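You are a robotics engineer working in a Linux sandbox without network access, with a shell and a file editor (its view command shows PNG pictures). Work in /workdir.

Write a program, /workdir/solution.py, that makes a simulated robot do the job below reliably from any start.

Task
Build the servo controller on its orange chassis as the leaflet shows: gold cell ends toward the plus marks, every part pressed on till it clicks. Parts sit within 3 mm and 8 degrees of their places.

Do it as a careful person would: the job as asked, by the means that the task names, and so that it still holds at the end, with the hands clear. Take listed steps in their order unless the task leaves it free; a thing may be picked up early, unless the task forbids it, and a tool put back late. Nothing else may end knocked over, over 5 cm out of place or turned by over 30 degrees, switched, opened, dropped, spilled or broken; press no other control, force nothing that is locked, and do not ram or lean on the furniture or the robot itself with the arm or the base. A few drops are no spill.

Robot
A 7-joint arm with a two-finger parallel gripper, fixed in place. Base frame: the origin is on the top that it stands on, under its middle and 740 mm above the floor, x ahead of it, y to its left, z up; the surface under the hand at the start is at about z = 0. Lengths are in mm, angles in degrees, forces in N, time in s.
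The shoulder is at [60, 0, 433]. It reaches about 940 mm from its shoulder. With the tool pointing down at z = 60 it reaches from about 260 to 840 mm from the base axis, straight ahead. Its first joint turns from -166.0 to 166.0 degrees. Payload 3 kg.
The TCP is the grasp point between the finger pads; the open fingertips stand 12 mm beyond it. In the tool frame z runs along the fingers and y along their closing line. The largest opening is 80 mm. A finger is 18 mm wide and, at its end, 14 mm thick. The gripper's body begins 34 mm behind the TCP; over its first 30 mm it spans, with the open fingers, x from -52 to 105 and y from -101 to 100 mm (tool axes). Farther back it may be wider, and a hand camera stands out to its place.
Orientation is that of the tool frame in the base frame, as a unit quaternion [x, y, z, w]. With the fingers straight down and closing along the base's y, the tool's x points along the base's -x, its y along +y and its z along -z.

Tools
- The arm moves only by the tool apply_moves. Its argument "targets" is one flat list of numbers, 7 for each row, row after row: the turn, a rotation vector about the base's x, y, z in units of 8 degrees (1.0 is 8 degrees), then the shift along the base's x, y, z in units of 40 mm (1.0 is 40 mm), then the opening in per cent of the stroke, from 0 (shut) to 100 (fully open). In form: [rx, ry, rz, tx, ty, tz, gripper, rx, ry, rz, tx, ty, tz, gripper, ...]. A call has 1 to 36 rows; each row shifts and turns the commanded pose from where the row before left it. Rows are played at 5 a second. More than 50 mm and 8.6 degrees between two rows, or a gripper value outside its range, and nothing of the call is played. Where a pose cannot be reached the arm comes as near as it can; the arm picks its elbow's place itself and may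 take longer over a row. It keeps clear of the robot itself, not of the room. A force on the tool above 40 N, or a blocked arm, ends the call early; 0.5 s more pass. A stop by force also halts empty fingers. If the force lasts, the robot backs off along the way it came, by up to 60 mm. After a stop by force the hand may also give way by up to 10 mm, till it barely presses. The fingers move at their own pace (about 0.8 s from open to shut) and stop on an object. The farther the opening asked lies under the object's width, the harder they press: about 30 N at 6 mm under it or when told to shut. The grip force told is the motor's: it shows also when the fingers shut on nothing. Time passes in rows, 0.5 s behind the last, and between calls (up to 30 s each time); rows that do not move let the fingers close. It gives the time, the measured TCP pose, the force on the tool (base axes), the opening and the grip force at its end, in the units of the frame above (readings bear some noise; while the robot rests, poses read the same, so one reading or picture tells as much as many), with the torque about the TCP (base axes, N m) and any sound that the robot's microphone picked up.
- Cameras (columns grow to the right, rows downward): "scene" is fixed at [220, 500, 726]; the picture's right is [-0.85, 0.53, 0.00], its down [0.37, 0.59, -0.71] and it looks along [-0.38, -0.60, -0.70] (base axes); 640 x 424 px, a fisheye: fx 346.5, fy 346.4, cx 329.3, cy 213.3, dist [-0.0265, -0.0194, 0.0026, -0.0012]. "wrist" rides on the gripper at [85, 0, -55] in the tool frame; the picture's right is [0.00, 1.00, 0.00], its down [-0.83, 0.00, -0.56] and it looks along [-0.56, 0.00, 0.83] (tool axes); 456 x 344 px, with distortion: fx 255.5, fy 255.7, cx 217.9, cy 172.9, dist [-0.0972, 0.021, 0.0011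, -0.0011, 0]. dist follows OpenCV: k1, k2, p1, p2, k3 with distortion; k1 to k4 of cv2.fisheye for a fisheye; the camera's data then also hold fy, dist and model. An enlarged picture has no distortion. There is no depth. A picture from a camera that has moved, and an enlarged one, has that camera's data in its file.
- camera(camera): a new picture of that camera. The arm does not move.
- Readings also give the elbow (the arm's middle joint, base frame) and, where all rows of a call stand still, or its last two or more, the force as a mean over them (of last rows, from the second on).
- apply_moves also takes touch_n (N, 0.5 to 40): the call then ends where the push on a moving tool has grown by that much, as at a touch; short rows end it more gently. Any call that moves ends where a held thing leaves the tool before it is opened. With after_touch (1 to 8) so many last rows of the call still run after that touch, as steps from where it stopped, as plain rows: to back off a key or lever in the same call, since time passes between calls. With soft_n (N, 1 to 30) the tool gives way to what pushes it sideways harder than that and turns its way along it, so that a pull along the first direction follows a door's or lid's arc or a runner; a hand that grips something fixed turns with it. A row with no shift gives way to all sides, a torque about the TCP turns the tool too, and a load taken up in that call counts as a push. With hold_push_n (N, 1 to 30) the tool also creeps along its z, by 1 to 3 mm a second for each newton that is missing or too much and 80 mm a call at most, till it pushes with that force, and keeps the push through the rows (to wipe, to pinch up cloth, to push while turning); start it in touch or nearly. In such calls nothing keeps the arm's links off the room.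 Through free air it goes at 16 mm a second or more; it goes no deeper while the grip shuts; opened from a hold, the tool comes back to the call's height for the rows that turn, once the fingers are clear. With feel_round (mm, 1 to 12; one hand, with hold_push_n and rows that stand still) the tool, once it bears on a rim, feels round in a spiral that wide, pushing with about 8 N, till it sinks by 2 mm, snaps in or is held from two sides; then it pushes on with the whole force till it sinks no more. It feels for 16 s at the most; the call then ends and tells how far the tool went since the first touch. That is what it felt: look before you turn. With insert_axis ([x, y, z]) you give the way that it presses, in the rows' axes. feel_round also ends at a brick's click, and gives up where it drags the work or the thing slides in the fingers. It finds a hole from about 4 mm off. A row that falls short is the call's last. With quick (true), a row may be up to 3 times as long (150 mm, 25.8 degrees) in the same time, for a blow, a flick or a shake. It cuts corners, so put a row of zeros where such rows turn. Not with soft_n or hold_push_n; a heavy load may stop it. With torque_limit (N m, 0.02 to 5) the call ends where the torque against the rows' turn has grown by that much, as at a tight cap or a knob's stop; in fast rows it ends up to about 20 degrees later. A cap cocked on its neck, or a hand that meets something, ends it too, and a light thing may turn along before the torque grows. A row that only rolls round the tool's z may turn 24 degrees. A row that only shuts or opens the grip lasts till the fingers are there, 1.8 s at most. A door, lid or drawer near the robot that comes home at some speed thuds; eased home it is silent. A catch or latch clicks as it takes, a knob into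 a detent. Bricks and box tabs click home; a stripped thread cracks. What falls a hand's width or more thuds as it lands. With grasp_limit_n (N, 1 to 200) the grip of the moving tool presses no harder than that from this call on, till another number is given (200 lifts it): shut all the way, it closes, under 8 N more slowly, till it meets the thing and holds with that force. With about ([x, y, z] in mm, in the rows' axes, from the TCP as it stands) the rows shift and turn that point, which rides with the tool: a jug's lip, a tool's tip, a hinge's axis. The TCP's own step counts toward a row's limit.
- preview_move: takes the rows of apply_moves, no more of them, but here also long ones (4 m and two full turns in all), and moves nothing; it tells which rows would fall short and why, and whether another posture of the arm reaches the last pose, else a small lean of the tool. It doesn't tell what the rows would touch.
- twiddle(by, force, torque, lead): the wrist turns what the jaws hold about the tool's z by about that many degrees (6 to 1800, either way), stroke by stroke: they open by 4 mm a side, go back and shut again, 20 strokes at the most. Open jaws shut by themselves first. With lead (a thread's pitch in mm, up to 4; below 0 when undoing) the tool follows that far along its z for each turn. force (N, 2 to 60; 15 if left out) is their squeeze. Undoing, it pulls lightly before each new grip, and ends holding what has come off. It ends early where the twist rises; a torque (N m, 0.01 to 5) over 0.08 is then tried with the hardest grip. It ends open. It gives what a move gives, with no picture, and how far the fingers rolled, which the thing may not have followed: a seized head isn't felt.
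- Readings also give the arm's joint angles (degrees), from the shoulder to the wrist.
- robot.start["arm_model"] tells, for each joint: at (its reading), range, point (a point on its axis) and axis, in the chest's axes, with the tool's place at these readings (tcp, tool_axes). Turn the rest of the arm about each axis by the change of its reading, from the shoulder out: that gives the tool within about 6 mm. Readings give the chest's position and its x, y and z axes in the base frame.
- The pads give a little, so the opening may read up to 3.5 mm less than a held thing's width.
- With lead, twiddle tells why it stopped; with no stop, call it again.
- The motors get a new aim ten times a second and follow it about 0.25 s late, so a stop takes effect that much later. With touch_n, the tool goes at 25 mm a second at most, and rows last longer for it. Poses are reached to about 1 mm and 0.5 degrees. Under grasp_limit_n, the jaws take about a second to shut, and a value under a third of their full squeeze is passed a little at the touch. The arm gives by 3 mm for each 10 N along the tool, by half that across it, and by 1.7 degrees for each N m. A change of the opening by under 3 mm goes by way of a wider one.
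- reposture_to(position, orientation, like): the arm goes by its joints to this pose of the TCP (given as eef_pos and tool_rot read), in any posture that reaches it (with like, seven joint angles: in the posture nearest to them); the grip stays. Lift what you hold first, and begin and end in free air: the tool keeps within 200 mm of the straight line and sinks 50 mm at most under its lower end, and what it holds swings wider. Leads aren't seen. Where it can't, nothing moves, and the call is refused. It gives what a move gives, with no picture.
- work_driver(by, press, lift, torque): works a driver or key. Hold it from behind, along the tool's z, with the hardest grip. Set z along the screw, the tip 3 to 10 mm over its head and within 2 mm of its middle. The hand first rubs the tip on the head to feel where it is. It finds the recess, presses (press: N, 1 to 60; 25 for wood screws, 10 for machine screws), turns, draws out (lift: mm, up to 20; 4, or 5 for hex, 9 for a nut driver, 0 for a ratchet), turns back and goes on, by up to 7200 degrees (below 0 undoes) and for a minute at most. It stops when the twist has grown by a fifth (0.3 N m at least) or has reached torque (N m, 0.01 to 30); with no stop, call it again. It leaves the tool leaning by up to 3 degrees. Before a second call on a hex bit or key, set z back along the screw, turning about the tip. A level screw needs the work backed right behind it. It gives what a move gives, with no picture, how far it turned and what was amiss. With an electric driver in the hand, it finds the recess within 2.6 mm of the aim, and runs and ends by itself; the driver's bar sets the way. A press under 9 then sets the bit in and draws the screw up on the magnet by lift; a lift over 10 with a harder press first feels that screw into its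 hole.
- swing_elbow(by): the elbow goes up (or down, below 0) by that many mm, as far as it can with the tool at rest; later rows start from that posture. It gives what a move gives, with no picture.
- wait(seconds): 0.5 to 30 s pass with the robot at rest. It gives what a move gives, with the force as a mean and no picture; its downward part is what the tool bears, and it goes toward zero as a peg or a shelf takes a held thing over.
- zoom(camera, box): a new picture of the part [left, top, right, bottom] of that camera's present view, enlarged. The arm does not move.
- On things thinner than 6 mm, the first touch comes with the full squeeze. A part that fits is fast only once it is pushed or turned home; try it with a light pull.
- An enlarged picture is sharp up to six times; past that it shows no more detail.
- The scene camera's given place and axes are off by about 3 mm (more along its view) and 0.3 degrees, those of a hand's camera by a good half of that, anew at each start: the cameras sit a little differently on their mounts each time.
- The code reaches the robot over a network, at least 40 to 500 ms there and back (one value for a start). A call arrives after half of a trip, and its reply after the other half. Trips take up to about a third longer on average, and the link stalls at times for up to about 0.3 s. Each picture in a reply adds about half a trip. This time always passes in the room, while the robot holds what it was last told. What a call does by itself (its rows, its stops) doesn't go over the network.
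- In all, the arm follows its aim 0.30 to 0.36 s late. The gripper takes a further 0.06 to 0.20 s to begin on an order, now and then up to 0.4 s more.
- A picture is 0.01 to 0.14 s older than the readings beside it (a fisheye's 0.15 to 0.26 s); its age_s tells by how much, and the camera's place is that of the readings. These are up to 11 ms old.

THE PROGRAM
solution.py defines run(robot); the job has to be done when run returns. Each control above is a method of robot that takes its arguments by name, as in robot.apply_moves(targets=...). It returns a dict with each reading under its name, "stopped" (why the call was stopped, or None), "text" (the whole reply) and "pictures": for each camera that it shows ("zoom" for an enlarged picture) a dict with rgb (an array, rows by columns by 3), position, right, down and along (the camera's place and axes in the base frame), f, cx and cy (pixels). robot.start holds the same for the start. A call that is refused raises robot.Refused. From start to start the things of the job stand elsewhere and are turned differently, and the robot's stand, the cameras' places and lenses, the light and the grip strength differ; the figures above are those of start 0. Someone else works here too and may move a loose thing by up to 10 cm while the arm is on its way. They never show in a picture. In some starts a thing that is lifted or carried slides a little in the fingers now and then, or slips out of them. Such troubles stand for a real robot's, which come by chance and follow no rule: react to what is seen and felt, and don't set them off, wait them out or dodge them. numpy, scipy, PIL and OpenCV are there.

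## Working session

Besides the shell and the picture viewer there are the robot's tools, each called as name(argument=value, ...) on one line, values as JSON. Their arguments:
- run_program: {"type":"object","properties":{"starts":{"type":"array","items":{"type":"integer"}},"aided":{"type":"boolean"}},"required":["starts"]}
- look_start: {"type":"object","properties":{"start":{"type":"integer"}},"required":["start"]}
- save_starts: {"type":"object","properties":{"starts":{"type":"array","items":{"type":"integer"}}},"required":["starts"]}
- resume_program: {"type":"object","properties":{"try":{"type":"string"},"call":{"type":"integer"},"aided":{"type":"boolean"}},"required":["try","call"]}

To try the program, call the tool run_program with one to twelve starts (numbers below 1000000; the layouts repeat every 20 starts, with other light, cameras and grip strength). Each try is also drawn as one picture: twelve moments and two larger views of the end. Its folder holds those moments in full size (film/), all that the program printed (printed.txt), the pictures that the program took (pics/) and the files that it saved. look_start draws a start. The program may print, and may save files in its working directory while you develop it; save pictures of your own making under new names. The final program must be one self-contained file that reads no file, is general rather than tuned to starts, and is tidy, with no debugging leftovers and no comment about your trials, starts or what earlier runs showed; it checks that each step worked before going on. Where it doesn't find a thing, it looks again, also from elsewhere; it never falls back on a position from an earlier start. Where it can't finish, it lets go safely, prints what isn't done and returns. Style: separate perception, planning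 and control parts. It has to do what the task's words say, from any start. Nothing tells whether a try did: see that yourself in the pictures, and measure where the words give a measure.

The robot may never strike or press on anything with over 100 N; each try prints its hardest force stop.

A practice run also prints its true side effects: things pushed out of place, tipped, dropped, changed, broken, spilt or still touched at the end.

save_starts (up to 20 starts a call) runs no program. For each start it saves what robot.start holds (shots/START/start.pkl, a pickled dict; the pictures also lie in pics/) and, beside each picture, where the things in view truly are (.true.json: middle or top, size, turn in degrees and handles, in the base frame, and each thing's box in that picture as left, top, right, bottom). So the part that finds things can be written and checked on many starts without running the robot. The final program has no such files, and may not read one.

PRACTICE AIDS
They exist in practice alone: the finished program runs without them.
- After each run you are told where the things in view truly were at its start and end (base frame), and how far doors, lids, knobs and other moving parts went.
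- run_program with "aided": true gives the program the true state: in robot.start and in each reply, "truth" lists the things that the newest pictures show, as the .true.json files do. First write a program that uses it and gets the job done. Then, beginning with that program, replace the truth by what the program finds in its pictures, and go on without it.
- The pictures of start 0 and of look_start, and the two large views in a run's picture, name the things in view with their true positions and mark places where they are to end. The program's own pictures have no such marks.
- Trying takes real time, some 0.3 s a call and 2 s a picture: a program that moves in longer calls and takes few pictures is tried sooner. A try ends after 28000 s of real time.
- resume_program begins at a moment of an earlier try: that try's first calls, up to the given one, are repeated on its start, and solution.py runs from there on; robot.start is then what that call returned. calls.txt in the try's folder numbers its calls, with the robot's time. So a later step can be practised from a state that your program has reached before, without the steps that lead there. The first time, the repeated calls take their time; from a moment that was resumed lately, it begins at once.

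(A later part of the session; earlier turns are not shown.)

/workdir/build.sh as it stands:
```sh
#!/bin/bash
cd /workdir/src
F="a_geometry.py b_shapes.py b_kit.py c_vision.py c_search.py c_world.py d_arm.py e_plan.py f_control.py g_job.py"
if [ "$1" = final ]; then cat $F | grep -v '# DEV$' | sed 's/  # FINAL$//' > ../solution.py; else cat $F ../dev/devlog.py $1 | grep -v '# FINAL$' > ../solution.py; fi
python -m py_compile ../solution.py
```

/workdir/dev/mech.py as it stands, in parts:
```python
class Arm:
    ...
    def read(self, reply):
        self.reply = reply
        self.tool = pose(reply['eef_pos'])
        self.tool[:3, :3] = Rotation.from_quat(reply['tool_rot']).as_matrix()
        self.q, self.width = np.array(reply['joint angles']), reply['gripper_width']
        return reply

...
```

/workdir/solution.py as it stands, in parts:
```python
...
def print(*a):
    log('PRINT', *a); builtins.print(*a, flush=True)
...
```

```bash
cd /workdir/src; cat g_job.py
```

```text
# ======================================================================================
# Control: the job
# ======================================================================================

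BEARINGS = (0, -40, -80, 40, 80)
LINE_UP = 18.0
TRIES = 16
FEELERS = 24


class Scout:
    """Moves the camera about to learn where things are."""

    def __init__(self, arm, bench):
        self.arm, self.bench = arm, bench

    def look_from(self, options, target, room):
        """A picture from the best of the (cost, tool pose) options, or None if the arm gets to none of them."""
        try:
            self.arm.travel(plan_look(options, target, room, self.arm.posture), room)
        except Trouble as trouble:
            print(f'Could not look at {np.round(target[:2])}: {trouble}')
            return None
        return self.arm.look()

    def look_at(self, target, distance, yaw, lean, room):
        """A picture of the target from above, with the hand turned by about the yaw and leaning by about this much."""
        return self.look_from([(abs(turn) + abs(pitch - lean), aimed_at(target, distance, yaw + turn, pitch))
                               for turn in (0, 20, -20, 40, -40) for pitch in (0, 22, 40)], target, room)

    def overlook(self, bearing, radius, room):
        """A picture of the bench in this direction, from high up."""
        target = carry(pose((60, 0, 0), bearing), (radius, 0, 0))
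        return self.look_from([(abs(turn) / 3 + (30 - pitch), aimed_at(target, 520, bearing + turn, pitch))
                               for turn in (0, 30, -30, 60, -60) for pitch in (30, 20, 8)], target, room)

    def survey(self):
        """Sweep over the bench, keeping above everything and over wood that has been seen, and find the chassis."""
        bench, best = self.bench, (LIKELY, None)
        self.arm.move(shifted(self.arm.aim, z=max(330 - self.arm.aim[2, 3], 0)))
        bench.views.append(self.arm.look())
        for offset, radius in ((0, 340), (15, 420), (-15, 260)):
            for bearing in BEARINGS:
                bench.map_out()
                view = self.overlook(bearing + offset, radius, bench.room() + Boxes.spanning((-900, 1200, -1200, 1200, 0, 275)))
                if view is not None:
                    bench.views.append(view)
                    for spot in blobs(view, CHASSIS) if best[0] < 0.75 else []:
                        best = max(best, locate(view, CHASSIS, spot), key=lambda fit: fit[0])
            if best[1] is not None:
                bench.chassis = best[1]
                bench.map_out()
                bench.find_leaflet()
                bench.map_out()
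                return
        raise Trouble('the chassis was not found')

    def measure_chassis(self):
        """Look at the chassis from all round, for its exact place, the camera's mount and the plus marks."""
        bench, views = self.bench, []
        for turn in range(0, 360, 45):
            distance, lean = (150, 0) if turn % 90 else (260, 40)
            middle = carry(bench.chassis, (0, -10, PLATE_TOP))
            views += filter(None, [self.look_at(middle, distance, heading(bench.chassis) + turn, lean, bench.room())])
        if len(views) < 4:
            raise Trouble('the chassis could not be seen from enough sides')
        bench.chassis, self.arm.mount = calibrate(CHASSIS, bench.chassis, views, self.arm.mount)
        log('chassis', bench.chassis[:3, 3], heading(bench.chassis), (self.arm.mount - TOOL_TO_CAMERA)[:3, 3], turn_between(TOOL_TO_CAMERA, self.arm.mount), len(views), [round(likeness(v, CHASSIS, bench.chassis), 2) for v in views])  # DEV
        if np.median([likeness(view, CHASSIS, bench.chassis) for view in views]) < LIKELY:
            raise Trouble('the chassis does not look as it should')
        for cell in (part for part in bench.parts if part.shape is CELL):
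            if plus_end(views, bench.chassis, cell.seat[0, 3]) < 0:
                cell.seat = cell.seat @ pose(yaw=180)

    def scan(self, search):
        """Enlarge each patch of the last picture that may be one of the parts searched for."""
        zooms = []
        for shape, spot in search.leads(self.arm.wide):
            span = max(0.7 * shape.size.max(), 30)
            view = next((view for at, size, view in zooms if size == span and norm((at - spot)[:2]) < 0.35 * span), None)
            if view is None:
                view = self.arm.zoom(spot + CUBE * (span, span, 10))
                zooms.append((spot, span, view))
            search.judge(view, shape, spot)

    def take_stock(self):
        """Find the loose parts and the cell rest."""
        bench, rest = self.bench, Part('cell rest', CELL_REST)
        search = Search(bench.parts + [rest], bench.assembly(fine=True), OWN_BODY + bench.leaflet + bench.walls)
        for bearing in (0, -35, -70, 35, 70):
            view = self.overlook(bearing, 330, bench.room())
            if view is not None:
                bench.views.append(view)
                self.scan(search)
        for thing, sighting in search.best(LIKELY):
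            thing.place = sighting.place
            log('found', thing.name, round(sighting.score, 2), thing.place[:2, 3], round(heading(thing.place)), truth(thing, thing.place))  # DEV
        if rest.place is not None:
            bench.cell_rest = CELL_REST.boxes.at(rest.place)
        for part in (part for part in bench.parts if part.place is not None):
            part.place = bench.settled(part.shape, part.place)
        bench.map_out()
        keep_map(bench)  # DEV

    def dump(self):  # DEV
        self.arm.move(opening=80, rests=3); self.arm.look(); log('TRUTH', [(t['name'], carry(inv(self.bench.chassis), t['centre']), t['tilt']) for t in (W[0].truth or []) if not any(p.place is not None and norm(carry(p.place, p.shape.middle) - t['centre']) < 4 for p in self.bench.parts) and norm(carry(inv(self.bench.chassis), t['centre'])) < 300 and 'rest' not in t['name'] and 'leaf' not in t['name'] and 'chassis' not in t['name']])  # DEV
  # DEV
    def sweep(self, part, room):
        """Pictures round where a part was last seen, then of all the bench, then from the other sides; None where one failed."""
        yaw, nearby = heading(self.arm.tool) + 180, [] if part.last_seen is None else [part.last_seen[:3, 3] * (1, 1, 0)]
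        for near, turn in itertools.product(nearby, (0, 90)):
            yield self.look_at(near, 330 + turn, yaw + turn, 30, room)
        for radius, bearing in itertools.product((300, 520), (0, -45, -90, 45, 90)):
            yield self.overlook(bearing + CHANCE.uniform(-15, 15), radius + CHANCE.uniform(-50, 50), room)
        for near, turn in itertools.product(nearby, (0, 90, 180, 270)):
            yield self.look_at(near, 300, yaw + turn, 0, room)

    def inspect(self, part, spot, room):
        """Look at a spot from all round; returns the likeness and the pose of the part's best fit there."""
        bench, shape, views, yaw = self.bench, part.shape, [], heading(self.arm.tool) + 180
        for turn, lean in ((0, 0), (90, 40), (120, 0), (240, 0)):
            if self.look_at(spot, 230 + shape.size.max(), yaw + turn, lean, room):
                views.append(self.arm.zoom(spot + CUBE * (shape.size.max() / 2 + 20)))
                views[-1].screens = bench.screens(part, spot)
                bench.mute_known(views[-1], shape)
        seeds = [T for T in (bench.chassis @ part.seat, part.last_seen)
                 if T is not None and norm(carry(T, shape.middle) - spot) < 25 + shape.size.max() / 2]
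        keep_inspection(part, spot, bench, len(views))  # DEV
        return fit_freely(views, shape, spot, seeds) if len(views) > 1 else (0.0, None)

    def seek(self, part):
        """Find a part anew, however and wherever it lies. The longer that takes, the weaker the leads that are followed."""
        bench, shape, visited, best = self.bench, part.shape, [], (0.0, None)
        room = bench.room() + Boxes.spanning((-900, 1200, -1200, 1200, 0, 70 + shape.size.max() / 3))
        above = [] if part.last_seen is None else [carry(part.last_seen, shape.middle) + 20 * UP]
        leads = [bench.lead(part, 0.6, np.r_[point[:2], shape.size.min() / 2], point) for point in above]
        for bar, view in itertools.zip_longest(np.linspace(0.55, 0.2, 20), self.sweep(part, room)):
            if view is not None:
                bench.mute_known(view, shape)
                leads += [bench.lead(part, strength, spot, view.camera[:3, 3]) for strength, spot in new_patches(view, shape)]
            leads = [lead for lead in leads if all(norm(lead[1] - spot) > 14 + shape.size.max() / 3 for spot in visited)]
            strength, spot = max(leads, key=lambda lead: lead[0], default=(0, None))
            log('  seek', part.name, [(round(float(s), 2), p.round()) for s, p in sorted(leads, key=lambda l: -l[0])[:3]])  # DEV
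            if strength > bar:
                visited.append(spot)
                fit = self.inspect(part, spot, room)
                if fit[1] is not None: log('  inspect', round(fit[0], 2), carry(fit[1], shape.middle), 'tilt', round(tilt(fit[1])), truth(part, fit[1]), 'cpu', clock())  # DEV
                best = max(best, fit, key=lambda fit: fit[0])
            if best[0] > 0.53 + 0.35 * bar:
                bench.note(part, bench.settled(shape, shape.levelled(shape.unrolled(best[1]), 5)))
                return bench.map_out()


@dataclass
class Hold:
    """A part in the fingers, with the pose that it rested in, the tool's pose in the part's frame, and the opening."""
    part: Part
    rest: np.ndarray
    grasp: np.ndarray
    width: float

    @property
    def load(self):
        return self.part.shape.bounds.at(inv(self.grasp))


class Fitter:
    """Takes the parts and presses them on."""

    def __init__(self, arm, bench, scout):
        self.arm, self.bench, self.scout, self.hold = arm, bench, scout, None

    def fit(self, part):
        """Get one part on, trying again after a mishap; after every second one, the part is looked for afresh."""
        mishaps = 0
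        for attempt in range(TRIES):
            try:
                if attempt:
                    self.recover()
                if mishaps >= 2 and not part.fitted:
                    self.bench.note(part, None)
                mishaps %= 2
                if part.fitted or self.advance(part):
                    return self.mend()
            except Trouble as trouble:
                print(f'Trouble with the {part.name}: {trouble}.')
                mishaps += 1
        raise Trouble(f'the {part.name} would not go on')

    def advance(self, part):
        """Take the next step with a part: find it, free it, set it upright or seat it; tells whether it is on."""
        arm, bench, lost = self.arm, self.bench, [other for other in self.bench.parts if other.place is None]
        for other in lost:
            self.scout.seek(other)
        if part.place is None:
            raise Trouble('it was not found')
        if part in lost and bench.in_seat(part) and not arm.pops:
            return self.press_on(part)
        grips = next_grasps(part, part.place, bench, arm.posture)
        if not grips and tilt(part.place) < TOPPLE:
            raise Trouble('the hand cannot get to its seat')
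        picks = plan_pick(part, part.place, grips, bench, arm.posture) if not 8 < tilt(part.place) < TOPPLE else []
        if not picks:
            self.fetch(part)
        elif self.take(part, picks):
            return self.seat(part) if tilt(self.hold.rest) < TOPPLE else self.park()

    def retire(self):
        """End with empty fingers, well above the work."""
        arm = self.arm
        try:
            self.recover()
        except Trouble:
            if self.hold:
                arm.move(shifted(arm.aim, z=-arm.aim[2, 3]), step=10, touch_n=3)
                arm.move(opening=arm.width + RELEASE, rests=2)
        arm.move(shifted(arm.aim, z=max(180 - arm.aim[2, 3], 0)), step=12)

    def recover(self):
        """Rise clear of the work, and set down what the fingers still hold; what does not come along is left where it is."""
        arm, hold, began = self.arm, self.hold, self.arm.tool
        above = shifted(arm.aim, z=max(150 - arm.aim[2, 3], 0))
        risen = arm.move(above, step=12, rests=4)
        if hold and (not risen or arm.width < hold.width - 4):
            print(f'The {hold.part.name} is no longer in the fingers.')
            hold.part.last_seen, self.hold = began @ inv(hold.grasp), None
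            arm.move(opening=hold.width + RELEASE, rests=2)
            arm.move(above, step=12)
            self.scout.dump()  # DEV
        elif hold:
            self.park()

    def study(self, part, slack=6.0):
        """A new enlarged picture of a part."""
        self.arm.look()
        view = self.arm.zoom(carry(part.place, part.shape.middle + (part.shape.size / 2 + slack) * CUBE))
        view.screens = self.bench.screens(part, part.place[:3, 3])
        return view

    def close_in(self, part, strokes):
        """Come down over the part, looking twice; returns the tool's poses down to the grip, or None if the part has moved."""
        arm, bench, planned = self.arm, self.bench, part.place
        stroke = arm.travel(strokes, bench.room())
        arm.go(stroke.poses[0], stroke.opening)
        views = [self.study(part, 12)]
        score, place = relocate(views[0], part.shape, planned)
        log(' hover', round(score, 2), round(stroke.cost), round(stroke.opening), arm.posture.round(), truth(part, planned))  # DEV
        if score < 0.5:
            print(f'The {part.name} is not where it was.')
            return bench.note(part, None)
        bench.note(part, place)
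        if apart(part.place, planned) > 8 or norm(turn_between(planned, part.place)) > 12:
            return bench.map_out()
        run = inv(planned) @ stroke.poses
        arm.go(part.place @ run[2], touch_n=6)
        views.append(self.study(part))
        place = refine(part.shape, part.place, views, (2, 1.5, 1, 0.6), (0, 1, 2, 5))
        log('  z', (place - part.place)[:3, 3], round(likeness(views[1], part.shape, place), 2))  # DEV
        place = refine(part.shape, bench.settled(part.shape, place), views, (1.5, 1, 0.6))
        if likeness(views[1], part.shape, place) < 0.5 and views[1].unscreened(carry(place, part.shape.middle))[0]:
            arm.go(stroke.poses[0])
            return bench.note(part, place if score > GOOD else None)
        part.place = place
        return place @ run

    def take(self, part, strokes):
        """Go down to the part, grip it and lift it; tells whether it was still there to be taken."""
        arm, poses = self.arm, self.close_in(part, strokes)
        if poses is None:
            return False
        opening = arm.opening
        if not (arm.move(poses[-2], touch_n=6) and arm.move(poses[-1], step=3, touch_n=4)):
            arm.move(poses[-2])
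            arm.move(poses[0])
            raise Trouble('the fingers met something')
        arm.move(opening=0, rests=3, grasp_limit_n=6)
        arm.move(rests=3, grasp_limit_n=200)
        part.place = squeezed(part.shape, part.place, arm.tool)[0]
        view = self.study(part)
        place = squeezed(part.shape, relocate(view, part.shape, part.place, (0, 1))[1], view.tool)[0]
        log('  shut', arm.width, (arm.tool - arm.aim)[:3, 3], (place - part.place)[:3, 3], turn_between(part.place, place), round(likeness(view, part.shape, place), 2), truth(part, place, arm.tool), 'in tool', (inv(view.tool) @ place)[:3, 3], round(heading(inv(view.tool) @ place), 1))  # DEV
        if arm.width < 0.6 * part.shape.size.min() and arm.width < part.width - 4:
            arm.move(opening=opening, rests=2)
            arm.move(poses[-2])
            arm.move(poses[0])
            raise Trouble('the fingers shut on nothing')
        self.hold = Hold(part, place, inv(place) @ view.tool, arm.width)
        self.bench.note(part, None)
        arm.go(poses[-2], step=6)
        arm.go(poses[0])
        arm.clicks = 0
        return True

    def check_hold(self):
        if self.arm.width < self.hold.width - 4:
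            raise Trouble('the fingers have shut')

    def park(self, keep_off=Boxes()):
        """Set the held part down on a free spot."""
        arm, hold = self.arm, self.hold
        strokes, _ = plan_parking(hold.part, hold.grasp, hold.rest, self.bench, arm.posture, keep_off)
        stroke = arm.travel(strokes, self.bench.room(), hold.load)
        log(' park at', stroke.target[:2, 3], 'lean', round(np.degrees(np.arccos(-0.99999 * stroke.poses[-1][2, 2]))))  # DEV
        self.check_hold()
        if arm.move(stroke.poses[-2], touch_n=3):
            arm.move(shifted(stroke.poses[-1], z=-3), step=1.5, touch_n=2.5)
        self.let_go(12)
        self.bench.note(hold.part, stroke.target)
        arm.go(shifted(arm.aim, z=12))
        arm.go(stroke.poses[0])
        self.mend()
        if tilt(hold.rest) > 8:
            self.bench.note(hold.part, None)

    def let_go(self, by):
        self.check_hold()
        self.hold = None
        self.arm.move(opening=self.arm.width + by, rests=2)

    def fetch(self, part, keep_off=Boxes(), depth=2):
        """Move a part that cannot be taken for its seat as it lies to a spot where it can; or first one that is in its way."""
        picks = plan_fetch(part, self.bench, self.arm.posture, keep_off)
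        if not picks and not depth:
            raise Trouble('there is no room to take it')
        if not picks:
            other, needed = in_the_way(part, self.bench, self.arm.posture)
            print(f'The {other.name} is in the way of the {part.name}.')
            self.fetch(other, keep_off + needed, depth - 1)
        elif self.take(part, picks):
            self.park(keep_off)

    def seat(self, part):
        """Lower the held part into its seat, let go of it there, and press it on."""
        arm, bench, hold = self.arm, self.bench, self.hold
        centred = hold.grasp @ pose((0, carry(inv(hold.grasp), part.tip)[1], 0))
        stroke = arm.travel(plan_seating(part, centred, part.drop + 0.5, bench, arm.posture), bench.room(), hold.load)
        log(' seat', round(stroke.cost), arm.posture.round(), 'centred by', (inv(hold.grasp) @ centred)[:3, 3])  # DEV
        goal = stroke.target @ centred
        arm.go(shifted(goal, z=LINE_UP), touch_n=4)
        self.find_way_in(part, goal)
        self.let_go(RELEASE + 1)
        bench.note(part, stroke.target)
        arm.go(shifted(arm.aim, z=20), step=7)
        arm.go(shifted(goal, z=HOVER))
        return self.press_on(part)

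    def find_way_in(self, part, goal):
        """Lower the held part till it is just over its seat; where it stands on a rim, lift it a little and try beside that."""
        arm, hole = self.arm, Hole()
        for _ in range(FEELERS):
            down = arm.ease_down(goal[2, 3] + part.drop, part.drag)
            self.check_hold()
            if arm.pops and not arm.clicks:
                raise Trouble('another part has popped off')
            if down:
                log('  in   ', (inv(goal) @ arm.tool)[:3, 3], arm.force @ goal[:3, :3])  # DEV
                return
            log('  touch', (inv(goal) @ arm.tool)[:3, 3], arm.force @ goal[:3, :3])  # DEV
            hole.missed((arm.tool - goal)[:2, 3], arm.force[:2])
            above = arm.tool[2, 3] - goal[2, 3] + 2
            arm.go(shifted(arm.aim, z=goal[2, 3] + above - arm.aim[2, 3]))
            arm.go(shifted(goal, *hole.likeliest(), above), rests=2)
        raise Trouble('it found no way in')

    def press_on(self, part):
        """Press a part that lies in its seat till it clicks, unless it has done so."""
        if not self.arm.clicks:
            self.press(part)
        if not self.arm.clicks:
            raise Trouble('it did not click')
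        part.fitted, part.place, self.arm.clicks = True, nearest_alike(part.shape, self.bench.chassis @ part.seat, part.place), 0
        return True

    def mend(self):
        """If parts were heard to pop off, press on those that were fitted till as many have clicked; the board bears the others."""
        arm, fitted = self.arm, [part for part in self.bench.parts if part.fitted]
        for part in fitted + fitted[:1]:
            if arm.pops > 0:
                arm.clicks = 0
                self.press(part)
                arm.pops -= arm.clicks
        arm.pops = arm.clicks = 0

    def press(self, part):
        """Press on a part with the shut fingertips; gently, as a hard push near an end of the board levers that off."""
        arm, strokes = self.arm, plan_press(part, self.bench, self.arm.posture)
        if not strokes:
            return
        arm.go(opening=0)
        stroke = arm.travel(strokes, self.bench.room())
        arm.go(shifted(stroke.poses[-1], z=14), touch_n=4)
        arm.move(shifted(stroke.poses[-1], z=4), step=1, rests=2, touch_n=2)
        arm.ease_down(stroke.poses[-1][2, 3] - 7, part.drag + 2)
        log('  press', part.name, (arm.tool - stroke.poses[-1])[:3, 3], arm.force, arm.clicks)  # DEV
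        arm.go(stroke.poses[0])


def run(robot):
    robot = Watched(robot)  # DEV
    arm = Arm(robot)
    bench = Bench(arm.tool[:2, 3], robot.start['pictures']['scene']['position'])
    arm, bench = resumed(robot, arm, bench)  # DEV
    scout = Scout(arm, bench)
    fitter = Fitter(arm, bench, scout)
    try:
        if bench.chassis is None: scout.survey(); scout.measure_chassis(); scout.take_stock()  # DEV
        scout.survey()  # FINAL
        scout.measure_chassis()  # FINAL
        scout.take_stock()  # FINAL
        for part in bench.parts:
            if part.fitted: continue  # DEV
            checkpoint(part, arm, bench)  # DEV
            fitter.fit(part)
    except (Trouble, robot.Refused) as trouble:
        print(f'Giving up: {trouble}.')
    fitter.retire()
    left = [part.name for part in bench.parts if not part.fitted]
    print(f'Not fitted: {", ".join(left)}.' if left else 'The servo controller is built.')
```

```bash
cd /workdir; cp -r src src_bak7; ./build.sh final; wc solution.py; awk 'length>125{print FILENAME": "FNR": "length}' solution.py | wc -l; awk 'length>120' solution.py | wc -l;  python -m pyflakes solution.py 2>&1 | head; python - <<'E'
import ast,re,collections
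src=open('solution.py').read()
t=ast.parse(src)
names=set()
for n in ast.walk(t):
    if isinstance(n,(ast.FunctionDef,ast.ClassDef)): names.add(n.name)
    if isinstance(n,ast.Name) and isinstance(n.ctx,ast.Store): names.add(n.id)
    if isinstance(n,ast.Attribute) and isinstance(n.ctx,ast.Store): names.add(n.attr)
    if isinstance(n,ast.arg): names.add(n.arg)
for n in sorted(names):
    c=len(re.findall(r'\b'+re.escape(n)+r'\b',src))
    if c<2: print('once',n)
E
grep -h "plus {" runs/04[0-3]*/log.txt | python -c "
import sys,re,numpy as np
m=[]
for l in sys.stdin:
    a=re.findall(r'array\(\[([^\]]*)\]',l)
    v=[np.median([float(x) for x in s.split(',')]) for s in a]
    m.append(v)
m=np.array(m);print(len(m),m.min(0),m.max(0))"
```

```text
  1960  13200 104442 solution.py
33
69
python3.13: No module named pyflakes
once __add__
once __iter__
62 [54.5  4. ] [122.  15.]
```

```bash
cd /workdir; awk 'length>120{print FNR": "length": "$0}' solution.py
```

```text
209: 124:     The colour gives the shape away; it looks the same after a turn by its period, or after any if that is 0. It can be held
229: 127:                     lines += [(low[i], low[j], normals[i], -up, False), (low[j], high[j], normals[i], normals[j], solid.round)]
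236: 130:                         edges += [(*(a + (b - a) * (k + 0.5) / count), *unit(b - a), *first, *second, smooth, solid.detail, index)
307: 127:             + [block(x + s * 22, HOLDER_Y + t * 11.1, 5.5, 2.5, PLATE_TOP, 36.4, DARK, True) for s in (1, -1) for t in (1, -1)]
312: 129:     block(0, -3.6, 240, 155, 0, 18.4, GREY), block(0, 0, 204, 124, 20, PLATE_TOP, ORANGE), *holder(-HOLDER_X), *holder(HOLDER_X),
317: 123:     *[wall for x, length, width in SOCKETS.values() for wall in socket(x, length, width, BOARD_TOP, 14)]], handle=slice(2))
323: 122:     *[block(0, s * 13.6, 10, 2.6, 7.6, 9.8, DARK, True) for s in (1, -1)], block(0, 0, 13.4, 22, 7.6, 20.8, GREY | WOOD)])
351: 127:     It is held with the fingertips at its tip, or aside from there along its x axis, closing along its y axis turned by across.
352: 132:     It is let go at the drop above its seat and then pressed on at one of its tops. On its way in it meets less than the drag, in N.
376: 130:         return Part(name, CELL, pose((x, HOLDER_Y, CELL_BED + 1.5)), (0.6, 0, 8.5), 65, [(0, 0, 18)], drag=7, drop=6.5, across=90)
378: 123:     return [Part('main board', BOARD, pose((0, BOARD_Y, PLATE_TOP)), (0, 0, 2), 56, [(8, 23, BOARD_TOP), (SHAFT_X, 0, 51)],
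432: 130:         classes |= colour * ((abs((direction - hue + 180) % 360 - 180) < tolerance) & (strength > least) & (value > 0.22 * usual))
443: 126:     It is clear where no finger covers it. Screens are things that may hide a part; muted pixels tell nothing by their colour.
473: 122:         return self.distort(np.clip(local[..., :2] / np.maximum(local[..., 2:], 1.0), -30, 30)) * self.focal + self.centre
541: 121:     found = offsets[best + 1] + step * np.clip(0.5 * (after - before) / np.maximum(2 * at - before - after, 1e-6), -1, 1)
568: 123:         spread = np.concatenate([np.full(len(m.rows), max(0.3 * reach * m.view.pixels_per_mm(carry(T, shape.middle)), 0.7))
570: 121:         amounts = robust_solve(lambda x: np.concatenate([m.misses(moved_by(T, shape, moves, x, axes)) for m in matches]),
621: 121:     """For each shift of T, from 0 to 1: the faces have their colours, and the shape's own colour ends at its outline."""
655: 131:     return float((np.minimum(2 * match.weights, 1) * np.exp(-(match.misses(T) / tolerance) ** 4)).sum() / max(len(match.rows), 20))
664: 126:     """For each turn of T about the upright, the shift on a grid that suits the colours best, as (score, pose); best first."""
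678: 137:     guesses = best_shifts(view, shape, shifted(rest, *(spot - carry(rest, shape.middle))[:2]), np.arange(0, max(period, 1), 12), step, 4)
693: 134:     """The likeness and the pose of a shape that is thought to be at T; it is taken to have moved only if that fits clearly better."""
723: 124:                 taken = sum((s.shape.bounds.at(s.place) for s in sure if {s.shape, shape} != {CELL, CELL_REST}), self.known)
724: 124:                 if (sum(s.shape is shape and s.score > SURE for s in sure) < sum(part.shape is shape for part in self.parts)
727: 129:                         and not any(tried is shape and norm(spot - at) < 0.4 * shape.size.max() and (seen is view or score < 0.4)
753: 121:     """Per pixel, from 0 to 1, how much of a patch as large as the shape at the spot has its colours and is not muted."""
756: 121:     any_colour, own_colour = (cv2.GaussianBlur(patch, (0, 0), blur, borderType=cv2.BORDER_CONSTANT) for patch in patches)
763: 134:     _, _, _, peaks = cv2.connectedComponentsWithStats(np.uint8((image > 0.2) & (image > cv2.dilate(image, np.ones((21, 21))) - 0.01)))
809: 122: OWN_BODY = Boxes.spanning((-202, 147, -133, 217, 69, 100), (-112, 112, -112, 112, 0, 70), (-30, 140, -100, 100, 100, 500))
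813: 121:     """What is known of the work place: the chassis, the parts, the leaflet, the walls and whatever else stands there."""
826: 123:         fitted = [(p.shape.boxes if fine else p.shape.bounds).at(p.place) for p in self.parts if p.fitted and p is not but]
842: 136:         return (self.assembly(part, True) + self.loose(part, True) + self.cell_rest + PEDESTAL).around(spot, part.shape.size.max() + 70)
853: 128:             expected[box.hide(floor, view.camera[:3, 3]).reshape(expected.shape)] = (colour | RED * (colour == ORANGE)) & 0xFFFF
859: 121:         """How likely a new patch, seen from the eye before a spot on the bench, is this part, and where it then lies."""
872: 123:         return norm(error[:2, 3]) < 2.5 and abs(error[2, 3]) < 4 + part.drop / 2 and norm(turn_between(pose(), error)) < 15
934: 127:             cells = np.clip(np.rint((points - GRID[0, 0, :2]) / GRID_STEP).astype(int), 0, np.array(self.wood.shape[::-1]) - 1)
968: 121: PEDESTAL = (Boxes.spanning((-202, 147, -123, 211, 69, 100), (-202, 141, -129, 217, 69, 100), (-112, 112, -75, 75, 0, 70),
969: 123:                            (-75, 75, -112, 112, 0, 70), (-100, 70, -100, 100, 100, 200), (-200, -115, 125, 210, 100, 1400))
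1045: 121:     wrist_to_trunk = norm(centres[:, WRIST, None] - centres[:, None, TRUNK], axis=-1) - radii[WRIST, None] - radii[TRUNK]
1198: 123:     return cheapest([Stroke(T[None], 80, cost + 0.05 * norm(turn_between(now, T))) for (cost, T), gap in zip(options, gaps)
1233: 131:     """(cost, tool pose in the part's frame) for the part's own grip, leant and raised as far as it still holds; the best first."""
1258: 123:     """Strokes that bring the shut fingertips straight down on the first top of a part in its seat that they can get to."""
1280: 124:         """The part stood on the rim at this offset. A sideways push comes from the edge of the way in, and points to it."""
1303: 125:     """The rest turned about the closing line toward upright, if the hand can go far enough over the bench; else as it is."""
1311: 125:     """(cost, tool pose in the part's frame) for grasps by which a part that has fallen over can be turned toward upright."""
1323: 126:                     found += [(2 * (min(tilt(rest), 90) - gain) + 6 * max(7 - bite, 0) + 0.3 * abs(back), G)] * int(gain > 20)
1365: 125:     cost = (0.5 * abs(pitch) + turn * shape.size.max() / 16 + 0.5 * abs(back) + 2.5 * abs(aside) + 0.1 * width + 0.5 * height
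1373: 122:     In each sector of yaw and pitch a random walk seeks the best grasp; if none is good, the best third walk on in threes.
1377: 132:     knobs = np.array([(start + yaw, pitch, 0, 0, 4, 12, 1) for yaw in range(0, 360, 15) for pitch in (-29, -14, 0, 14, 27, 38, 48)])
1378: 129:     low, high = (knobs * (1, 1, 0, 0, 0, 0, 0) + ends for ends in ((-10, -9, -reach, -9, 2, 6, 0), (10, 9, reach, 9, 25, 15, 1)))
1412: 121:     edge = cv2.distanceTransform(bench.wood.astype(np.uint8), cv2.DIST_L2, 3)[::4, ::4][bench.wood[::4, ::4]] * GRID_STEP
1432: 126:     """Strokes that set the held part down on a free spot, righted if it can be, and whether it is easy to take from there."""
1437: 121:         good = list(itertools.islice((put for put in puts if plan_pick(part, put.target, grips, bench, put.posture)), 2))
1519: 129:                     position=T[:3, 3].tolist(), orientation=Rotation.from_matrix(T[:3, :3]).as_quat().tolist(), like=q.tolist()))
1544: 129:         """A new picture. The camera's told pose is quieter than the tool's reading but has a steady bias, which is taken out."""
1562: 122:         reply = self.listen(self.robot.zoom(camera='wrist', box=[*map(float, middle - half), *map(float, middle + half)]))
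1610: 128:                 view = self.overlook(bearing + offset, radius, bench.room() + Boxes.spanning((-900, 1200, -1200, 1200, 0, 275)))
1644: 121:             view = next((view for at, size, view in zooms if size == span and norm((at - spot)[:2]) < 0.35 * span), None)
1668: 129:         """Pictures round where a part was last seen, then of all the bench, then from the other sides; None where one failed."""
1669: 121:         yaw, nearby = heading(self.arm.tool) + 180, [] if part.last_seen is None else [part.last_seen[:3, 3] * (1, 1, 0)]
1690: 124:         """Find a part anew, however and wherever it lies. The longer that takes, the weaker the leads that are followed."""
1698: 126:                 leads += [bench.lead(part, strength, spot, view.camera[:3, 3]) for strength, spot in new_patches(view, shape)]
1699: 121:             leads = [lead for lead in leads if all(norm(lead[1] - spot) > 14 + shape.size.max() / 3 for spot in visited)]
1776: 125:         """Rise clear of the work, and set down what the fingers still hold; what does not come along is left where it is."""
1796: 127:         """Come down over the part, looking twice; returns the tool's poses down to the grip, or None if the part has moved."""
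1872: 127:         """Move a part that cannot be taken for its seat as it lies to a spot where it can; or first one that is in its way."""
1898: 128:         """Lower the held part till it is just over its seat; where it stands on a rim, lift it a little and try beside that."""
1919: 129:         part.fitted, part.place, self.arm.clicks = True, nearest_alike(part.shape, self.bench.chassis @ part.seat, part.place), 0
1923: 132:         """If parts were heard to pop off, press on those that were fitted till as many have clicked; the board bears the others."""
```

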